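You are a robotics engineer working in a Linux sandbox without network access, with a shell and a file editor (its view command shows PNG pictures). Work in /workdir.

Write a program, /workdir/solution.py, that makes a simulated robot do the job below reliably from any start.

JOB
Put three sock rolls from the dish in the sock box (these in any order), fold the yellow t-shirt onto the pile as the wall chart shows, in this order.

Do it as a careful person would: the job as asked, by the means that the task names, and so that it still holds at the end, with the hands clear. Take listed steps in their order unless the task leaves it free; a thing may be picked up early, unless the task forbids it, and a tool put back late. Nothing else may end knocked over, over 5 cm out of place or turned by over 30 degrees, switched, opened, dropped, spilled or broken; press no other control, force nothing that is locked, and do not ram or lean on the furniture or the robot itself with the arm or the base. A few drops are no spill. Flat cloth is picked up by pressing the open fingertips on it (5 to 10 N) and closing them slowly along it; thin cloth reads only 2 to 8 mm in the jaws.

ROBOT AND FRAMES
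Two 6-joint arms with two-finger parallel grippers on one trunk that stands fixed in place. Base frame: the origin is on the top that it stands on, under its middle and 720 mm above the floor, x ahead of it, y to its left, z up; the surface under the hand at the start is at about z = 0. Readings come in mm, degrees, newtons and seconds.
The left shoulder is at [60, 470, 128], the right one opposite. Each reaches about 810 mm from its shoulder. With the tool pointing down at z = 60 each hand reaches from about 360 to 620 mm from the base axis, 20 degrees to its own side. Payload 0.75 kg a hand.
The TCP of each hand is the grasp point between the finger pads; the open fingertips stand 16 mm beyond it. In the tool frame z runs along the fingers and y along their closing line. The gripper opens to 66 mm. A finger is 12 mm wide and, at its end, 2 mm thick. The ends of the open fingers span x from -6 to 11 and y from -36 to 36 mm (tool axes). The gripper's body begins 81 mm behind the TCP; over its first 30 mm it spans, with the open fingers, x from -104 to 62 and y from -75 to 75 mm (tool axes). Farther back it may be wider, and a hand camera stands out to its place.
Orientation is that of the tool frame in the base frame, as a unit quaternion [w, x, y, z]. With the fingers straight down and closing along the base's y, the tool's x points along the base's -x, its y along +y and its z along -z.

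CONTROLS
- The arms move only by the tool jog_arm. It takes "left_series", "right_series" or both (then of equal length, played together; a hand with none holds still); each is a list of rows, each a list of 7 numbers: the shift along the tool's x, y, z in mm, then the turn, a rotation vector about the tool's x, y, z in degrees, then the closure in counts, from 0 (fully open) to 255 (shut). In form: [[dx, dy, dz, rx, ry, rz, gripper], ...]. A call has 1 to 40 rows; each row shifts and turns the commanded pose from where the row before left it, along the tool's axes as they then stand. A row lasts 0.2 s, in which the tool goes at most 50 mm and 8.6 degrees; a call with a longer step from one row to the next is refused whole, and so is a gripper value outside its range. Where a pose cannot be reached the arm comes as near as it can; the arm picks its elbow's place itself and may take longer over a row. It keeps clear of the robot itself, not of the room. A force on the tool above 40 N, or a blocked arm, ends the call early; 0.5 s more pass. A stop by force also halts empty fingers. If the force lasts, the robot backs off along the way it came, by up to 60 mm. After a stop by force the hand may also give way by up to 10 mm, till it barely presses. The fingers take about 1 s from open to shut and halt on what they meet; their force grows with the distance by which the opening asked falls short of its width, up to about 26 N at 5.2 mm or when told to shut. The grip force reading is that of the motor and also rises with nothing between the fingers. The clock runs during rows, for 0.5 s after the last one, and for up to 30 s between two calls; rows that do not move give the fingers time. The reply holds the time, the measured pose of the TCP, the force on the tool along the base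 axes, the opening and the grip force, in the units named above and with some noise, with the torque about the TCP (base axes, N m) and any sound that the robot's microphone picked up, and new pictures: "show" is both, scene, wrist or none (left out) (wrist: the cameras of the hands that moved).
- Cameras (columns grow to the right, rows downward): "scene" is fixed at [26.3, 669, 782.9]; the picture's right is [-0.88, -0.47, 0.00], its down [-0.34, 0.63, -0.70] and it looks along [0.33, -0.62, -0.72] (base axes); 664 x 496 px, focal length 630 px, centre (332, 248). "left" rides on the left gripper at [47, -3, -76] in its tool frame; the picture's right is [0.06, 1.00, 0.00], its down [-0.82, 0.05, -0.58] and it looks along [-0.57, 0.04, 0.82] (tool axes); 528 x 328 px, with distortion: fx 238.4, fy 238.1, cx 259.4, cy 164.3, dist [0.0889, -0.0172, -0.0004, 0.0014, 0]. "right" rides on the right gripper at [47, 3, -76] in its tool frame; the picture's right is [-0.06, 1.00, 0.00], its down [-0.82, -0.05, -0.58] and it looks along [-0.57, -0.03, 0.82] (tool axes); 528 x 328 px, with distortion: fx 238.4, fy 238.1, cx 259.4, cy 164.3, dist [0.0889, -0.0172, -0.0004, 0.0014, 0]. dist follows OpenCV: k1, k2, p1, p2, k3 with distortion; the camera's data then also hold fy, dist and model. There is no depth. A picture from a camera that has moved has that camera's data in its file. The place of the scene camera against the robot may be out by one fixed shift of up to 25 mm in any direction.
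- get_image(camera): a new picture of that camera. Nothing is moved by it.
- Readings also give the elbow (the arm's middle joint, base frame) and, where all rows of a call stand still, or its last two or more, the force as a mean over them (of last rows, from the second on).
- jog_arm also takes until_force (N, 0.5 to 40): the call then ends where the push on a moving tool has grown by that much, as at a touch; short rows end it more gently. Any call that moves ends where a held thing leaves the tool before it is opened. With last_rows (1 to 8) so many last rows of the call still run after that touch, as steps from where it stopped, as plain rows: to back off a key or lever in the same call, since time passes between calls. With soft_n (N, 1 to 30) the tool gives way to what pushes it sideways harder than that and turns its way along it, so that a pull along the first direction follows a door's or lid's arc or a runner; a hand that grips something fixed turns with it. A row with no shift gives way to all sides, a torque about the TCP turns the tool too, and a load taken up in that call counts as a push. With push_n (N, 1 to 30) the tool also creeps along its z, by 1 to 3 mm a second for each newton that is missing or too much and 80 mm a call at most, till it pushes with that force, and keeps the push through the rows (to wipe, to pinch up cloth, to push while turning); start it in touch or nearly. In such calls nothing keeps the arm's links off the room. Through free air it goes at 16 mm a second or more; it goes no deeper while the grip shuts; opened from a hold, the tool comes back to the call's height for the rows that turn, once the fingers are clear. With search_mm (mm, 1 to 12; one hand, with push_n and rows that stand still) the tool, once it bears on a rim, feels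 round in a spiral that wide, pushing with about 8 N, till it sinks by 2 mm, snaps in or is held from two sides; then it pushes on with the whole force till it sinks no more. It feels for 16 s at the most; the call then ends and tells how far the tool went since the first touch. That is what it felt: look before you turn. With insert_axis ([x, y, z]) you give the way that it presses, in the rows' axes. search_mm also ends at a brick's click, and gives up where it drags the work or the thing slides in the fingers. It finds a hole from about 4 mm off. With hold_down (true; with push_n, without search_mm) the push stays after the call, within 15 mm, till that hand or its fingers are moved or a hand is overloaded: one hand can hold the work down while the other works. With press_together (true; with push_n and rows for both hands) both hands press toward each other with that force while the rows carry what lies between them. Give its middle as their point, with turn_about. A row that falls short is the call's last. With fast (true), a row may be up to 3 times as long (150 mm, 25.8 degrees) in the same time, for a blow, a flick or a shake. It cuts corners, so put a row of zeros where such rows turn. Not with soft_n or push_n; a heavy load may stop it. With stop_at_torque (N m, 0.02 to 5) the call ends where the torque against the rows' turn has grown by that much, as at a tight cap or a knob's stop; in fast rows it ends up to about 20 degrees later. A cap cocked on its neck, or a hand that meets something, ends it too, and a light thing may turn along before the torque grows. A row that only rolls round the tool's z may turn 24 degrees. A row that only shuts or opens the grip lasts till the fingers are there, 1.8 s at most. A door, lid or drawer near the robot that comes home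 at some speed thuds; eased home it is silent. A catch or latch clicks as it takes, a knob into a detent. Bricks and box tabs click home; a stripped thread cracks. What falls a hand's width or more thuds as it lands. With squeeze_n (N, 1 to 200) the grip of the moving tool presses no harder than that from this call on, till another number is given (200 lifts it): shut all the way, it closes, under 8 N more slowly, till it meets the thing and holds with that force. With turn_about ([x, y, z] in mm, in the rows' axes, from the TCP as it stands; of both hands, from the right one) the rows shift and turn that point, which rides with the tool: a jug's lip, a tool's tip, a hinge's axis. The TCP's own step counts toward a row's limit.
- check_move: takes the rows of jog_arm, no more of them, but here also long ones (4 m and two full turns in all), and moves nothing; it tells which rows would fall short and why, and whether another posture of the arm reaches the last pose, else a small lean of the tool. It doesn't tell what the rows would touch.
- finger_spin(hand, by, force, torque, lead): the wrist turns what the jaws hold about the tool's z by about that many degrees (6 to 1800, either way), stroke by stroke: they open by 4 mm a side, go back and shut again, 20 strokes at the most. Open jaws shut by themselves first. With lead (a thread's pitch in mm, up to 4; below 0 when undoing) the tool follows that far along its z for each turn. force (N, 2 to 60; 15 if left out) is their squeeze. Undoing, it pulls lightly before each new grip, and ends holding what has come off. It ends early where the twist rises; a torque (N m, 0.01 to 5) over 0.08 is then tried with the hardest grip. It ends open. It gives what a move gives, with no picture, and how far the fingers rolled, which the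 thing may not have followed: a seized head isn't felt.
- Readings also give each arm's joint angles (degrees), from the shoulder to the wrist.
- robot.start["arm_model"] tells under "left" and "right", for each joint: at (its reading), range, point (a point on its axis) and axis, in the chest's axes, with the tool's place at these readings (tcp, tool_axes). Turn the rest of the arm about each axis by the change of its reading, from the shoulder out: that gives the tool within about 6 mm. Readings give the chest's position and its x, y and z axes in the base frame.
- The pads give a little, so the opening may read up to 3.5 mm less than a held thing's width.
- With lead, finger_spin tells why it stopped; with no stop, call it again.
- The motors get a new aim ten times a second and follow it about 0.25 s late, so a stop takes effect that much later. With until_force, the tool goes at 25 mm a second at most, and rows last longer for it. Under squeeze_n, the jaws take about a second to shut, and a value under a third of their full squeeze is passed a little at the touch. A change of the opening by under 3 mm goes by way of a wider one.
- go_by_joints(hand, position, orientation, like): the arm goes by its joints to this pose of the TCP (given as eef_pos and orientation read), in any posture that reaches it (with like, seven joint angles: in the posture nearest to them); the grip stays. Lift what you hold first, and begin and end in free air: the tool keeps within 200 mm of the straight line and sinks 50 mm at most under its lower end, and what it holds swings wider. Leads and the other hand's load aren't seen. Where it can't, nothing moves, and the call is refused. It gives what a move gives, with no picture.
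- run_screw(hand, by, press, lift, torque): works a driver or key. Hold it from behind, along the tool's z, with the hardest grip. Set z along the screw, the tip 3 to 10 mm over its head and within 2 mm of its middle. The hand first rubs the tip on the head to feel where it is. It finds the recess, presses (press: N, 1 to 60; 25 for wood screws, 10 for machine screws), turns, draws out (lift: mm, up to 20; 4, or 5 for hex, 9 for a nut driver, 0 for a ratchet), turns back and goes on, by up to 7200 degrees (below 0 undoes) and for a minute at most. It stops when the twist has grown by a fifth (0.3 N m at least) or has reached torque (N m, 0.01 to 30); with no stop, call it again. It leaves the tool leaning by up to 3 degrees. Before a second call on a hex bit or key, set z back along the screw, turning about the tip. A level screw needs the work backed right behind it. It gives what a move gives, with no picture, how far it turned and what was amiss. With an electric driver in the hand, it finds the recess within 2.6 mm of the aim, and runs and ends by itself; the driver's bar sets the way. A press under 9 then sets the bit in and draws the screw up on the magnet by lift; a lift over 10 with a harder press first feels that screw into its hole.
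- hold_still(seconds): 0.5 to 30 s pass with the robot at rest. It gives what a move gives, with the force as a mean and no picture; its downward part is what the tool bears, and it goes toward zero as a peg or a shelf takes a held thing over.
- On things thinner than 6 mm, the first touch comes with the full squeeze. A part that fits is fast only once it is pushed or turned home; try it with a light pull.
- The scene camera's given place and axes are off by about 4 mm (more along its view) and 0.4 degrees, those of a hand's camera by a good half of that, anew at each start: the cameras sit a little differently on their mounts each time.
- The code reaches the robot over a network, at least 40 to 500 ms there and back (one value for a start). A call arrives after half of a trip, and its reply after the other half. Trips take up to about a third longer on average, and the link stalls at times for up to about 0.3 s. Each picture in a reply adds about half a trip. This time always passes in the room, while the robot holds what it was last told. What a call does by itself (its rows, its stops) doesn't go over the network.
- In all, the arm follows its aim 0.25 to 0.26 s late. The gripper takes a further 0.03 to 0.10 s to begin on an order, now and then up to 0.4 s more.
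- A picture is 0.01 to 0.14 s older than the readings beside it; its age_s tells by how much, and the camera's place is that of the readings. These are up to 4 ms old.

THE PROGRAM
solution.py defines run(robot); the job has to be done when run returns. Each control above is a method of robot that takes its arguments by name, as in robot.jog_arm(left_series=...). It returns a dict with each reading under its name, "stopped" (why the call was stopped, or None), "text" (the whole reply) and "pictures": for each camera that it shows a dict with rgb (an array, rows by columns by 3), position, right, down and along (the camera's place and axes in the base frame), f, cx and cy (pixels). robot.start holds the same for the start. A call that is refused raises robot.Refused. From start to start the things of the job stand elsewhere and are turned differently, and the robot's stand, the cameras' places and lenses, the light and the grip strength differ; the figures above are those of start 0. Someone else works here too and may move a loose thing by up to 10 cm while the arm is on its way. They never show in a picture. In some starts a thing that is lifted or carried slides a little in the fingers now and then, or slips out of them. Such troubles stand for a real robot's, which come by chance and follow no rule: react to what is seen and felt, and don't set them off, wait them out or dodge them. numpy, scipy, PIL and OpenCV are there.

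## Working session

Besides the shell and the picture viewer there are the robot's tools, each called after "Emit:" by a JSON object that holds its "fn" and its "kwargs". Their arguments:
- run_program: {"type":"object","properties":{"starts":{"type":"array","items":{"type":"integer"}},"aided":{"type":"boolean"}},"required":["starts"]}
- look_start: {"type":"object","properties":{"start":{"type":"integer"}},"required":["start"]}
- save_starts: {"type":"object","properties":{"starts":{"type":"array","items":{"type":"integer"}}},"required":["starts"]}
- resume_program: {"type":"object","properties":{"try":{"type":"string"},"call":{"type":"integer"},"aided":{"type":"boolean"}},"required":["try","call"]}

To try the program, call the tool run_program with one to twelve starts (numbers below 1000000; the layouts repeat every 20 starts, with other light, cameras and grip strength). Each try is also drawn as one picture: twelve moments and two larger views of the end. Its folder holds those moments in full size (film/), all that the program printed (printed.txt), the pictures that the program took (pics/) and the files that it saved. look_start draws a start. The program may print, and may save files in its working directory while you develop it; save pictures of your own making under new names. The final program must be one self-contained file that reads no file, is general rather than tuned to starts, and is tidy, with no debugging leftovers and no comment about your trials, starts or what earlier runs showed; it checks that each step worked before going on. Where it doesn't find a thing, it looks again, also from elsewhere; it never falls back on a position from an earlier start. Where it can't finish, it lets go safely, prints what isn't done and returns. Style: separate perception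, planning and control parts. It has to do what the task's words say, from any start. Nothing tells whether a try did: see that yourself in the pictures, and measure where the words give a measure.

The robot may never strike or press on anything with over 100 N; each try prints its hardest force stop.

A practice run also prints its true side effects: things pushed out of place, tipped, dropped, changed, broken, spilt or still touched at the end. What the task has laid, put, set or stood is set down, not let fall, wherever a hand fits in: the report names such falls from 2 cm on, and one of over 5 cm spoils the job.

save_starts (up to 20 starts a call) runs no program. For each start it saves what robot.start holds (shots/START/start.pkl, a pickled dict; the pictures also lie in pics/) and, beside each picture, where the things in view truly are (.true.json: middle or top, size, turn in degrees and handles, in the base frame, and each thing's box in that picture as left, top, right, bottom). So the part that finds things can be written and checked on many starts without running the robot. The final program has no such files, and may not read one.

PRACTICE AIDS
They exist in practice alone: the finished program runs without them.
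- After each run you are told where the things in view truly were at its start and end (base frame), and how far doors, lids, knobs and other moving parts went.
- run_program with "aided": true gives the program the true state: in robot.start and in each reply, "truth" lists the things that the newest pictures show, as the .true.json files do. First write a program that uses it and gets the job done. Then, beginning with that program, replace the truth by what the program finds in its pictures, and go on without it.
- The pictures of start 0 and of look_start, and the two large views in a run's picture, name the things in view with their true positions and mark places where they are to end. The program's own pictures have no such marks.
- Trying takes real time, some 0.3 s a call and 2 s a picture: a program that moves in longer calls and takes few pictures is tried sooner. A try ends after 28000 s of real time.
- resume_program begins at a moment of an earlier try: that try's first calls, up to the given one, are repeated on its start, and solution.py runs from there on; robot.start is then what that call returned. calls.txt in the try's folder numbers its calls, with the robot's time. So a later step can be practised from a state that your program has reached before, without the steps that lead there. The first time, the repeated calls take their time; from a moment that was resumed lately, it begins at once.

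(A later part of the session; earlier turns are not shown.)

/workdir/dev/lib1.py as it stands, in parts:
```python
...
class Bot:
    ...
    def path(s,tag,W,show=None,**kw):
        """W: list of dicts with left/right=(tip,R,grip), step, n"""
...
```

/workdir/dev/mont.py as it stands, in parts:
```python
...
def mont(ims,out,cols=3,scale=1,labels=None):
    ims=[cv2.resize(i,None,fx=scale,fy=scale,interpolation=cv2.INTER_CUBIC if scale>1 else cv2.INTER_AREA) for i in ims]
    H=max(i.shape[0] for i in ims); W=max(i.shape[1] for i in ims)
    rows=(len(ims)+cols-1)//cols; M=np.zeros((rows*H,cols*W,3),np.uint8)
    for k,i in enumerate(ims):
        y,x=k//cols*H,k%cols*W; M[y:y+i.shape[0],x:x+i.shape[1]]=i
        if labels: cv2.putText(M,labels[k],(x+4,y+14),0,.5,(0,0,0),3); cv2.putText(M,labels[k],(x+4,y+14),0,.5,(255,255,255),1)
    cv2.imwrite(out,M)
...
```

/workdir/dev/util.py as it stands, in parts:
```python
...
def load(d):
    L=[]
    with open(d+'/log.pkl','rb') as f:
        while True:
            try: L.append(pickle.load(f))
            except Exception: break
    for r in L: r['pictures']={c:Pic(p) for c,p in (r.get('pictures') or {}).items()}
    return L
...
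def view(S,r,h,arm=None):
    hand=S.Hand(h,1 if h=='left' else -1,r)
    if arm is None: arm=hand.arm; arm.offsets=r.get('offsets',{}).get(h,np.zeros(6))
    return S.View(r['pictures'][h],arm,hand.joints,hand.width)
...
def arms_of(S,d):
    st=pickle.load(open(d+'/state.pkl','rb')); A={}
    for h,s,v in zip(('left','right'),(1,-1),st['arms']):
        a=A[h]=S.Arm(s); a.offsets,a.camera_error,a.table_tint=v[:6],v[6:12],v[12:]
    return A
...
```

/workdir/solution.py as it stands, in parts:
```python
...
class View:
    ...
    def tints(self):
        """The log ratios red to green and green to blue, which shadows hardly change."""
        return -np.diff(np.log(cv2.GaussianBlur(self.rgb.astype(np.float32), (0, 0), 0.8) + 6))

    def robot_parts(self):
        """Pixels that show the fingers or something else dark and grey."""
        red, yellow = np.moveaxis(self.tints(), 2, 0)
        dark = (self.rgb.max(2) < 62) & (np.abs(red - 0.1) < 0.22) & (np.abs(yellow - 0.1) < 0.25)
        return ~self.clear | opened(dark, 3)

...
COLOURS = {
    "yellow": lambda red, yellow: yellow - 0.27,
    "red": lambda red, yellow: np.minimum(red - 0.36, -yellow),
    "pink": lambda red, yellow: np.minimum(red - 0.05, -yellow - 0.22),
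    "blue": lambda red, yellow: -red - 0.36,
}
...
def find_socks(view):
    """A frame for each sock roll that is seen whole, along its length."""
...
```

View /workdir/tmp/m.png

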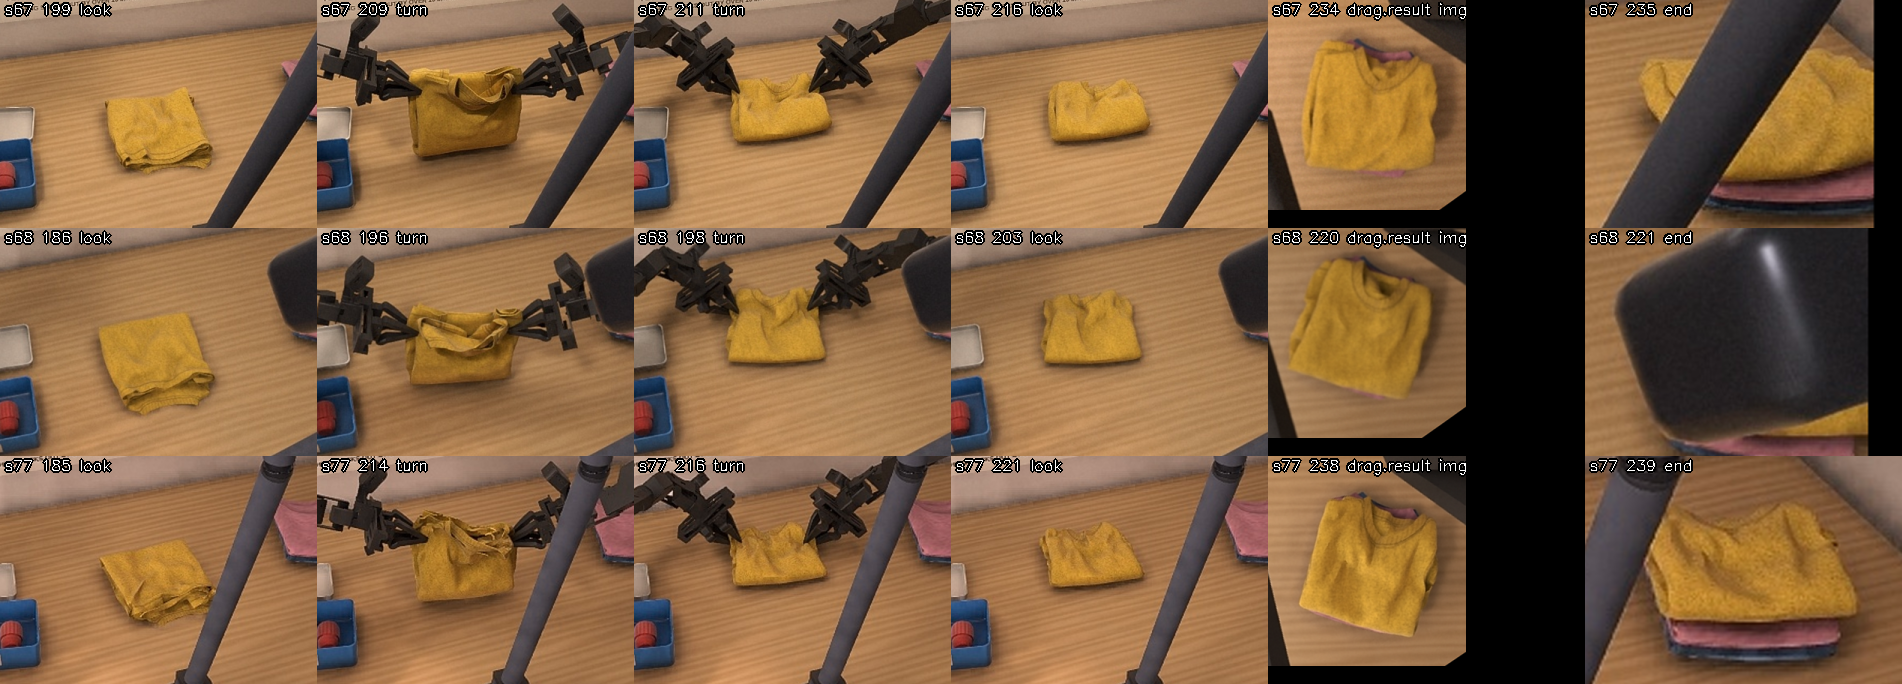

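```bash
cd /workdir && for s in 017_start65 017_start67 017_start68 017_start74 017_start77 012_start61; do echo == $s; grep -a -B1 "^    truth" runs/$s/log.txt | grep -av '^--' | paste - - | sed -E 's/ +/ /g' | cut -c1-190; done
```

```text
== 017_start65
110 snap look 	 truth [[361, -65, 1], [289, -73, 1], [233, 29, 1], [337, -146, 1], [198, -47, 5]] top 111.0 c [282.0, -69.0, 32.0]
133 snap look 	 truth [[328, -194, 9], [312, 102, 4], [563, 178, 2], [551, -232, 1], [443, -28, 6]] top 38.0 c [488.0, -45.0, 8.0]
146 snap look 	 truth [[126, -190, 8], [125, 131, 2], [427, 137, 1], [433, -183, 1], [543, -25, 2]] top 36.0 c [346.0, -29.0, 5.0]
202 snap look 	 truth [[146, -55, 17], [131, 37, 20], [440, 25, 14], [427, -56, 23], [543, -24, 2]] top 41.0 c [347.0, -23.0, 9.0]
213 snap hem 	 truth [[506, -72, 33], [486, 33, 56], [437, 26, 8], [423, -56, 22], [540, -24, 2]] top 60.0 c [423.0, -31.0, 16.0]
218 snap look 	 truth [[511, -76, 11], [520, 54, 26], [437, 26, 9], [423, -56, 22], [540, -24, 2]] top 56.0 c [424.0, -31.0, 15.0]
227 snap look 	 truth [[276, -2, 9], [262, -128, 22], [349, -104, 9], [363, -23, 11], [246, -54, 2]] top 44.0 c [362.0, -47.0, 13.0]
== 017_start67
76 snap look 	 truth [[361, -65, 1], [289, -73, 1], [233, 29, 1], [337, -146, 1], [198, -47, 5]] top 111.0 c [282.0, -69.0, 32.0]
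96 snap look 	 truth [[341, -215, 7], [314, 97, 2], [547, 179, 6], [561, -219, 6], [449, -28, 6]] top 45.0 c [491.0, -48.0, 9.0]
110 snap look 	 truth [[137, -181, 2], [128, 130, 10], [442, 147, 5], [443, -166, 1], [551, -2, 2]] top 36.0 c [356.0, -14.0, 5.0]
165 snap look 	 truth [[153, -71, 25], [154, 12, 21], [452, 37, 20], [426, -46, 23], [551, 1, 2]] top 38.0 c [356.0, -11.0, 9.0]
176 snap hem 	 truth [[533, -72, 34], [524, 29, 47], [450, 37, 16], [424, -46, 21], [550, -1, 2]] top 62.0 c [435.0, -10.0, 17.0]
181 snap look 	 truth [[542, -63, 6], [533, 27, 6], [450, 37, 16], [424, -46, 21], [550, -1, 2]] top 45.0 c [437.0, -10.0, 15.0]
190 snap look 	 truth [[264, -26, 6], [307, -105, 5], [390, -79, 11], [378, 5, 13], [282, -87, 2]] top 45.0 c [381.0, -32.0, 13.0]
199 snap look 	 truth [[255, 26, 6], [255, -63, 5], [337, -83, 12], [371, 0, 12], [242, -35, 2]] top 47.0 c [354.0, -35.0, 13.0]
209 snap turn 	 truth [[327, 43, 180], [283, -31, 186], [281, -53, 103], [295, 48, 78], [238, -4, 172]] top 203.0 c [291.0, 2.0, 96.0]
211 snap turn 	 truth [[511, 10, 18], [487, -79, 28], [404, -75, 25], [404, 19, 5], [470, -50, 22]] top 55.0 c [408.0, -25.0, 22.0]
216 snap look 	 truth [[518, -9, 10], [491, -83, 8], [404, -77, 25], [403, 17, 5], [475, -57, 11]] top 54.0 c [409.0, -28.0, 19.0]
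227 snap drag 	 truth [[499, -338, 18], [457, -416, 62], [394, -386, 114], [374, -335, 18], [467, -386, 66]] top 147.0 c [388.0, -357.0, 64.0]
229 snap drag 	 truth [[487, -413, 54], [437, -508, 43], [371, -510, 67], [359, -408, 47], [456, -478, 43]] top 106.0 c [370.0, -452.0, 60.0]
235 snap end 	 truth [[487, -413, 54], [437, -508, 43], [371, -508, 66], [359, -408, 47], [456, -478, 43]] top 101.0 c [369.0, -452.0, 59.0]
== 017_start68
76 snap look 	 truth [[361, -65, 1], [289, -73, 1], [233, 29, 1], [337, -146, 1], [198, -47, 5]] top 111.0 c [282.0, -69.0, 32.0]
96 snap look 	 truth [[314, -221, 5], [303, 92, 2], [552, 168, 9], [551, -233, 6], [445, -43, 6]] top 40.0 c [481.0, -59.0, 9.0]
109 snap look 	 truth [[123, -185, 9], [124, 130, 10], [416, 155, 7], [438, -190, 1], [541, -23, 2]] top 34.0 c [345.0, -29.0, 5.0]
161 snap look 	 truth [[143, -58, 16], [138, 45, 15], [405, -10, 28], [457, -78, 28], [541, -27, 2]] top 34.0 c [347.0, -28.0, 8.0]
172 snap hem 	 truth [[503, -68, 27], [488, 40, 63], [405, -10, 25], [452, -80, 18], [541, -28, 2]] top 65.0 c [423.0, -30.0, 15.0]
177 snap look 	 truth [[509, -67, 14], [524, 35, 21], [404, -10, 26], [453, -79, 20], [541, -28, 2]] top 48.0 c [425.0, -30.0, 14.0]
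186 snap look 	 truth [[273, 1, 8], [258, -99, 22], [378, -59, 25], [331, 10, 19], [241, -37, 2]] top 41.0 c [357.0, -39.0, 13.0]
196 snap turn 	 truth [[326, 33, 188], [303, -58, 195], [316, -29, 70], [323, 43, 127], [249, 15, 176]] top 204.0 c [306.0, -2.0, 101.0]
198 snap turn 	 truth [[524, -10, 28], [510, -104, 33], [411, -52, 5], [463, 7, 15], [496, -46, 21]] top 65.0 c [435.0, -32.0, 20.0]
203 snap look 	 truth [[530, -7, 9], [517, -92, 17], [409, -47, 5], [464, 11, 14], [499, -41, 10]] top 58.0 c [436.0, -28.0, 17.0]
213 snap drag 	 truth [[510, -366, 14], [483, -441, 73], [390, -378, 71], [447, -338, 21], [478, -389, 48]] top 142.0 c [421.0, -362.0, 61.0]
215 snap drag 	 truth [[487, -437, 51], [460, -538, 61], [352, -474, 46], [420, -416, 53], [456, -481, 49]] top 96.0 c [387.0, -453.0, 59.0]
221 snap end 	 truth [[487, -437, 51], [460, -540, 59], [352, -474, 46], [420, -416, 53], [456, -481, 48]] top 90.0 c [387.0, -454.0, 57.0]
== 017_start74
76 snap look 	 truth [[361, -65, 1], [289, -73, 1], [233, 29, 1], [337, -146, 1], [198, -47, 5]] top 111.0 c [282.0, -69.0, 32.0]
97 snap look 	 truth [[269, -135, 2], [313, 172, 2], [561, 203, 11], [546, -239, 5], [450, -13, 12]] top 33.0 c [474.0, -12.0, 7.0]
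110 snap look 	 truth [[126, -196, 5], [120, 120, 11], [417, 136, 7], [471, -254, 10], [540, -22, 2]] top 31.0 c [345.0, -30.0, 5.0]
168 snap look 	 truth [[146, -75, 31], [153, -6, 34], [416, 20, 29], [451, 31, 12], [541, -21, 2]] top 45.0 c [346.0, -25.0, 9.0]
179 snap hem 	 truth [[503, -65, 39], [498, 45, 31], [415, 19, 20], [451, 32, 11], [541, -21, 2]] top 57.0 c [419.0, -24.0, 15.0]
184 snap look 	 truth [[516, -67, 10], [502, 45, 15], [415, 19, 22], [451, 32, 11], [541, -21, 2]] top 57.0 c [420.0, -24.0, 14.0]
193 snap look 	 truth [[275, 15, 7], [265, -100, 12], [356, -90, 19], [317, -94, 9], [242, -25, 2]] top 52.0 c [359.0, -47.0, 13.0]
== 017_start77
76 snap look 	 truth [[361, -65, 1], [289, -73, 1], [233, 29, 1], [337, -146, 1], [198, -47, 5]] top 111.0 c [282.0, -69.0, 32.0]
97 snap look 	 truth [[319, -195, 2], [316, 99, 2], [562, 171, 10], [556, -244, 6], [442, -35, 15]] top 43.0 c [487.0, -51.0, 8.0]
110 snap look 	 truth [[135, -219, 8], [122, 93, 2], [411, 112, 8], [454, -211, 1], [545, -25, 4]] top 30.0 c [351.0, -44.0, 5.0]
161 snap look 	 truth [[147, -98, 24], [158, -16, 24], [414, 3, 18], [438, -71, 24], [543, -25, 3]] top 43.0 c [351.0, -47.0, 9.0]
171 snap hem 	 truth [[522, -105, 34], [509, 15, 58], [412, 1, 15], [435, -72, 21], [542, -27, 4]] top 67.0 c [429.0, -46.0, 16.0]
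176 snap look 	 truth [[533, -86, 7], [531, 5, 6], [412, 1, 15], [435, -72, 21], [542, -27, 4]] top 40.0 c [431.0, -46.0, 15.0]
185 snap look 	 truth [[251, -28, 6], [256, -115, 5], [373, -113, 15], [347, -40, 16], [244, -85, 4]] top 38.0 c [353.0, -64.0, 13.0]
214 snap turn 	 truth [[313, 12, 196], [254, -52, 167], [300, -81, 90], [323, 1, 103], [260, -28, 184]] top 214.0 c [303.0, -26.0, 105.0]
216 snap turn 	 truth [[536, -15, 9], [521, -100, 9], [414, -106, 12], [442, -28, 5], [521, -77, 5]] top 49.0 c [436.0, -53.0, 18.0]
221 snap look 	 truth [[539, -20, 5], [526, -92, 8], [414, -104, 15], [441, -25, 5], [526, -70, 5]] top 48.0 c [437.0, -50.0, 18.0]
231 snap drag 	 truth [[515, -374, 30], [486, -430, 77], [394, -391, 122], [425, -362, 46], [495, -410, 66]] top 157.0 c [419.0, -369.0, 74.0]
233 snap drag 	 truth [[511, -435, 46], [476, -520, 47], [365, -507, 56], [411, -434, 47], [487, -491, 43]] top 89.0 c [400.0, -457.0, 58.0]
239 snap end 	 truth [[511, -435, 46], [476, -520, 47], [365, -508, 57], [411, -434, 47], [487, -491, 43]] top 85.0 c [400.0, -458.0, 58.0]
== 012_start61
76 snap look 	 truth [[209, -55, 1], [281, -47, 1], [337, -149, 1], [233, 26, 1], [372, -73, 5]] top 111.0 c [288.0, -51.0, 32.0]
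98 snap look 	 truth [[259, 113, 3], [256, -184, 7], [565, -246, 10], [544, 193, 9], [476, -44, 2]] top 28.0 c [453.0, -27.0, 8.0]
112 snap look 	 truth [[130, 124, 6], [116, -175, 10], [412, -180, 7], [417, 133, 1], [540, -32, 2]] top 38.0 c [344.0, -26.0, 5.0]
115 snap face 	 truth [[130, 124, 6], [116, -175, 10], [412, -180, 7], [417, 133, 1], [540, -32, 2]] top 38.0 c [344.0, -26.0, 5.0]
128 snap look 	 truth [[555, 118, 15], [574, -167, 12], [295, -206, 4], [258, 177, 1], [149, -37, 2]] top 36.0 c [353.0, -25.0, 6.0]
142 snap look 	 truth [[556, 130, 14], [559, -172, 15], [258, -225, 1], [268, 100, 1], [129, -23, 2]] top 30.0 c [333.0, -22.0, 5.0]
145 snap face 	 truth [[556, 130, 14], [559, -172, 15], [258, -225, 1], [268, 100, 1], [129, -23, 2]] top 30.0 c [333.0, -22.0, 5.0]
187 snap look 	 truth [[556, 13, 25], [549, -36, 24], [268, 3, 7], [283, 33, 15], [132, -19, 2]] top 54.0 c [337.0, -17.0, 9.0]
197 snap hem 	 truth [[315, 18, 196], [289, -46, 179], [274, 3, 7], [289, 33, 16], [139, -21, 2]] top 199.0 c [290.0, -17.0, 44.0]
199 snap hem 	 truth [[166, 28, 57], [165, -61, 26], [275, 3, 8], [288, 32, 14], [139, -21, 2]] top 61.0 c [261.0, -18.0, 17.0]
204 snap look 	 truth [[153, 34, 19], [160, -64, 10], [275, 3, 8], [288, 33, 14], [139, -21, 2]] top 51.0 c [260.0, -18.0, 16.0]
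213 snap turn 	 truth [[205, 33, 213], [195, -76, 199], [170, 0, 90], [173, 34, 74], [167, -20, 203]] top 218.0 c [186.0, -18.0, 103.0]
215 snap turn 	 truth [[433, 31, 17], [419, -79, 29], [311, 2, 27], [302, 35, 19], [429, -17, 45]] top 61.0 c [329.0, -15.0, 19.0]
220 snap look 	 truth [[436, 13, 2], [422, -78, 7], [311, 1, 27], [303, 35, 19], [436, -18, 2]] top 46.0 c [330.0, -17.0, 17.0]
231 snap drag 	 truth [[458, -330, 35], [465, -437, 73], [341, -379, 65], [322, -360, 33], [463, -384, 52]] top 127.0 c [365.0, -400.0, 61.0]
234 snap drag 	 truth [[470, -354, 42], [482, -472, 61], [357, -416, 68], [335, -386, 56], [480, -415, 47]] top 109.0 c [378.0, -432.0, 62.0]
237 snap drag 	 truth [[475, -363, 43], [487, -480, 51], [361, -427, 67], [340, -395, 59], [485, -422, 43]] top 94.0 c [382.0, -441.0, 59.0]
244 snap end 	 truth [[475, -363, 43], [486, -480, 45], [361, -427, 67], [340, -395, 59], [485, -422, 43]] top 89.0 c [381.0, -441.0, 58.0]
```

```bash
cd /workdir && ls runs | tr '\n' ' '; ls start0/pics; python3 - <<'E'
import json
T=json.load(open('/workdir/shots/0/pics/000_scene.true.json'))
print({k:v for k,v in T.items() if k!='things'})
for t in T['things']: print(t)
E
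```

```text
002_start4 002_start5 003_start1 003_start13 003_start2 003_start3 003_start6 003_start8 004_start1 004_start2 004_start3 004_start7 005_start2 006_start2 007_start20 007_start21 007_start22 007_start23 007_start24 007_start25 007_start26 007_start27 007_start28 007_start29 007_start30 007_start31 008_start40 008_start41 008_start42 008_start43 008_start44 008_start45 008_start46 008_start47 008_start48 008_start49 008_start50 008_start51 009_start40 010_start40 011_start52 011_start53 011_start54 011_start55 011_start56 011_start57 011_start58 011_start59 011_start60 011_start61 011_start62 011_start63 012_start52 012_start53 012_start54 012_start55 012_start56 012_start57 012_start58 012_start59 012_start60 012_start61 012_start62 012_start63 013_start57 014_start57 015_start57 016_start57 017_start64 017_start65 017_start66 017_start67 017_start68 017_start69 017_start70 017_start71 017_start72 017_start74 017_start77 017_start80 000_left.json
000_left.png
000_right.json
000_right.png
000_scene.json
000_scene.png
{'time_s': 0.0}
{'name': 'sock roll', 'centre': [462.0, 398.0, 22.0], 'size': [40.0, 64.0, 35.0], 'yaw': -106.0, 'tilt': 0, 'foot_top_z': [4.0, 39.0], 'box': [116, 390, 161, 436]}
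{'name': 'sock box', 'top': [284.0, 294.0, 4.0], 'size': [214.0, 124.0], 'yaw': -88.0}
{'name': 'sock roll', 'centre': [439.0, 255.0, 22.0], 'size': [40.0, 64.0, 35.0], 'yaw': -92.0, 'tilt': 0, 'foot_top_z': [4.0, 39.0], 'box': [191, 324, 237, 360]}
{'name': 'sock roll', 'centre': [451.0, 327.0, 22.0], 'size': [40.0, 64.0, 35.0], 'yaw': -99.0, 'tilt': 0, 'foot_top_z': [4.0, 39.0], 'box': [155, 356, 201, 396]}
{'name': 'small yellow t-shirt', 'centre': [288.0, -51.0, 32.0], 'corners': [[217.0, 49.0, 4.0], [187.0, 0.0, 4.0], [336.0, -168.0, 8.0], [387.0, -95.0, 2.0]], 'top_z': 111.0, 'own_corners': [[209.0, -55.0, 1.0], [281.0, -47.0, 1.0], [337.0, -149.0, 1.0], [233.0, 26.0, 1.0]], 'lies_open': 0.21, 'neck': [372.0, -73.0, 5.0], 'box': [359, 198, 448, 304]}
{'name': 'folded pink t-shirt', 'centre': [382.0, -460.0, 31.0], 'size': [189.0, 229.0, 21.0], 'yaw': -102.0, 'tilt': 0, 'foot_top_z': [21.0, 42.0], 'box': [373, 74, 493, 143]}
{'name': 'folded blue t-shirt', 'centre': [389.0, -473.0, 10.0], 'size': [189.0, 229.0, 21.0], 'yaw': -105.0, 'tilt': 0, 'foot_top_z': [-2.0, 22.0], 'box': [372, 109, 491, 149]}
{'name': 'sock box', 'centre': [284.0, 294.0, 28.0], 'size': [220.0, 130.0, 55.0], 'yaw': -88.0, 'tilt': 0, 'foot_top_z': [0.0, 55.0], 'box': [206, 319, 363, 496]}
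{'name': 'dish', 'centre': [451.0, 327.0, 8.0], 'size': [230.0, 110.0, 16.0], 'yaw': -99.0, 'tilt': 0, 'foot_top_z': [0.0, 16.0], 'box': [92, 312, 259, 463]}
```

```bash
cd /workdir && head -c 1500 <(grep -a -E "^(calib|\[|socks|sock |TROUBLE)" runs/017_start65/log.txt | cut -c1-200 | head -7); python3 - <<'E'
import sys; sys.path.insert(0,'dev')
from util import *; from mont import mont
import solution as S
ims=[];lab=[]
for s in(65,64):
    d=f'runs/017_start{s}'; L=load(d); A=arms_of(S,d)
    R=[r for r in L if 'left' in r['pictures'] and re.search('^(look|pick) img',r['tag'])][:2]
    for r in R:
        v=view(S,r,'left',A['left']); im=v.rgb[...,::-1].copy(); ims.append(im.copy()); lab.append(r['tag'])
        sc=S.COLOURS['red'](*np.moveaxis(v.tints()-v.arm.table_tint,2,0)); im[sc>0]=(0,255,0); im[v.robot_parts()]=(255,0,0); ims.append(im); lab.append('')
        print(s,r['tag'],[(x.origin,round(x.yaw)) for x in S.find_socks(v)])
mont(ims,'tmp/m.png',4,.9,lab)
E
```

```text
calib 5036 [ 1.1 -0.2 -0.5 -1.3  2.5 -1.6  0.  -0.  -0.  -4.8  1.4  1.7] [ 1.1 -0.1 -0.5 -1.3 -1.2  1.8  0.2  0.   0.   1.6  0.4 -3. ]
[28.6 38. ]
[25.2 36.1]
socks [(array([444.5, 389.1]), 173), (array([449.2, 244.8]), -172), (array([446.8, 316.9]), -179)] (array([270. , 333.2,   0. ]), np.float64(94.71859219213741), (np.float64(216.86581999569597), np.flo
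TROUBLE the sock roll is no longer there
socks [(array([445. , 388.8]), 173), (array([449.5, 244.6]), -172), (array([447.1, 316.7]), -178)] (array([270. , 332.9,   0. ]), np.float64(94.6489549824687), (np.float64(217.00305334427492), np.floa
TROUBLE the sock roll is no longer there
65 look img [(array([444.5, 389.1,   0. ]), 173), (array([449.2, 244.8,   0. ]), -172), (array([446.8, 316.9,   0. ]), -179)]
65 pick img []
64 look img [(array([459. , 395.9,   0. ]), -180), (array([467.6, 325.1,   0. ]), -173), (array([476.4, 253.9,   0. ]), -165)]
64 pick img [(array([476.5, 254. ,   0. ]), -166)]
```

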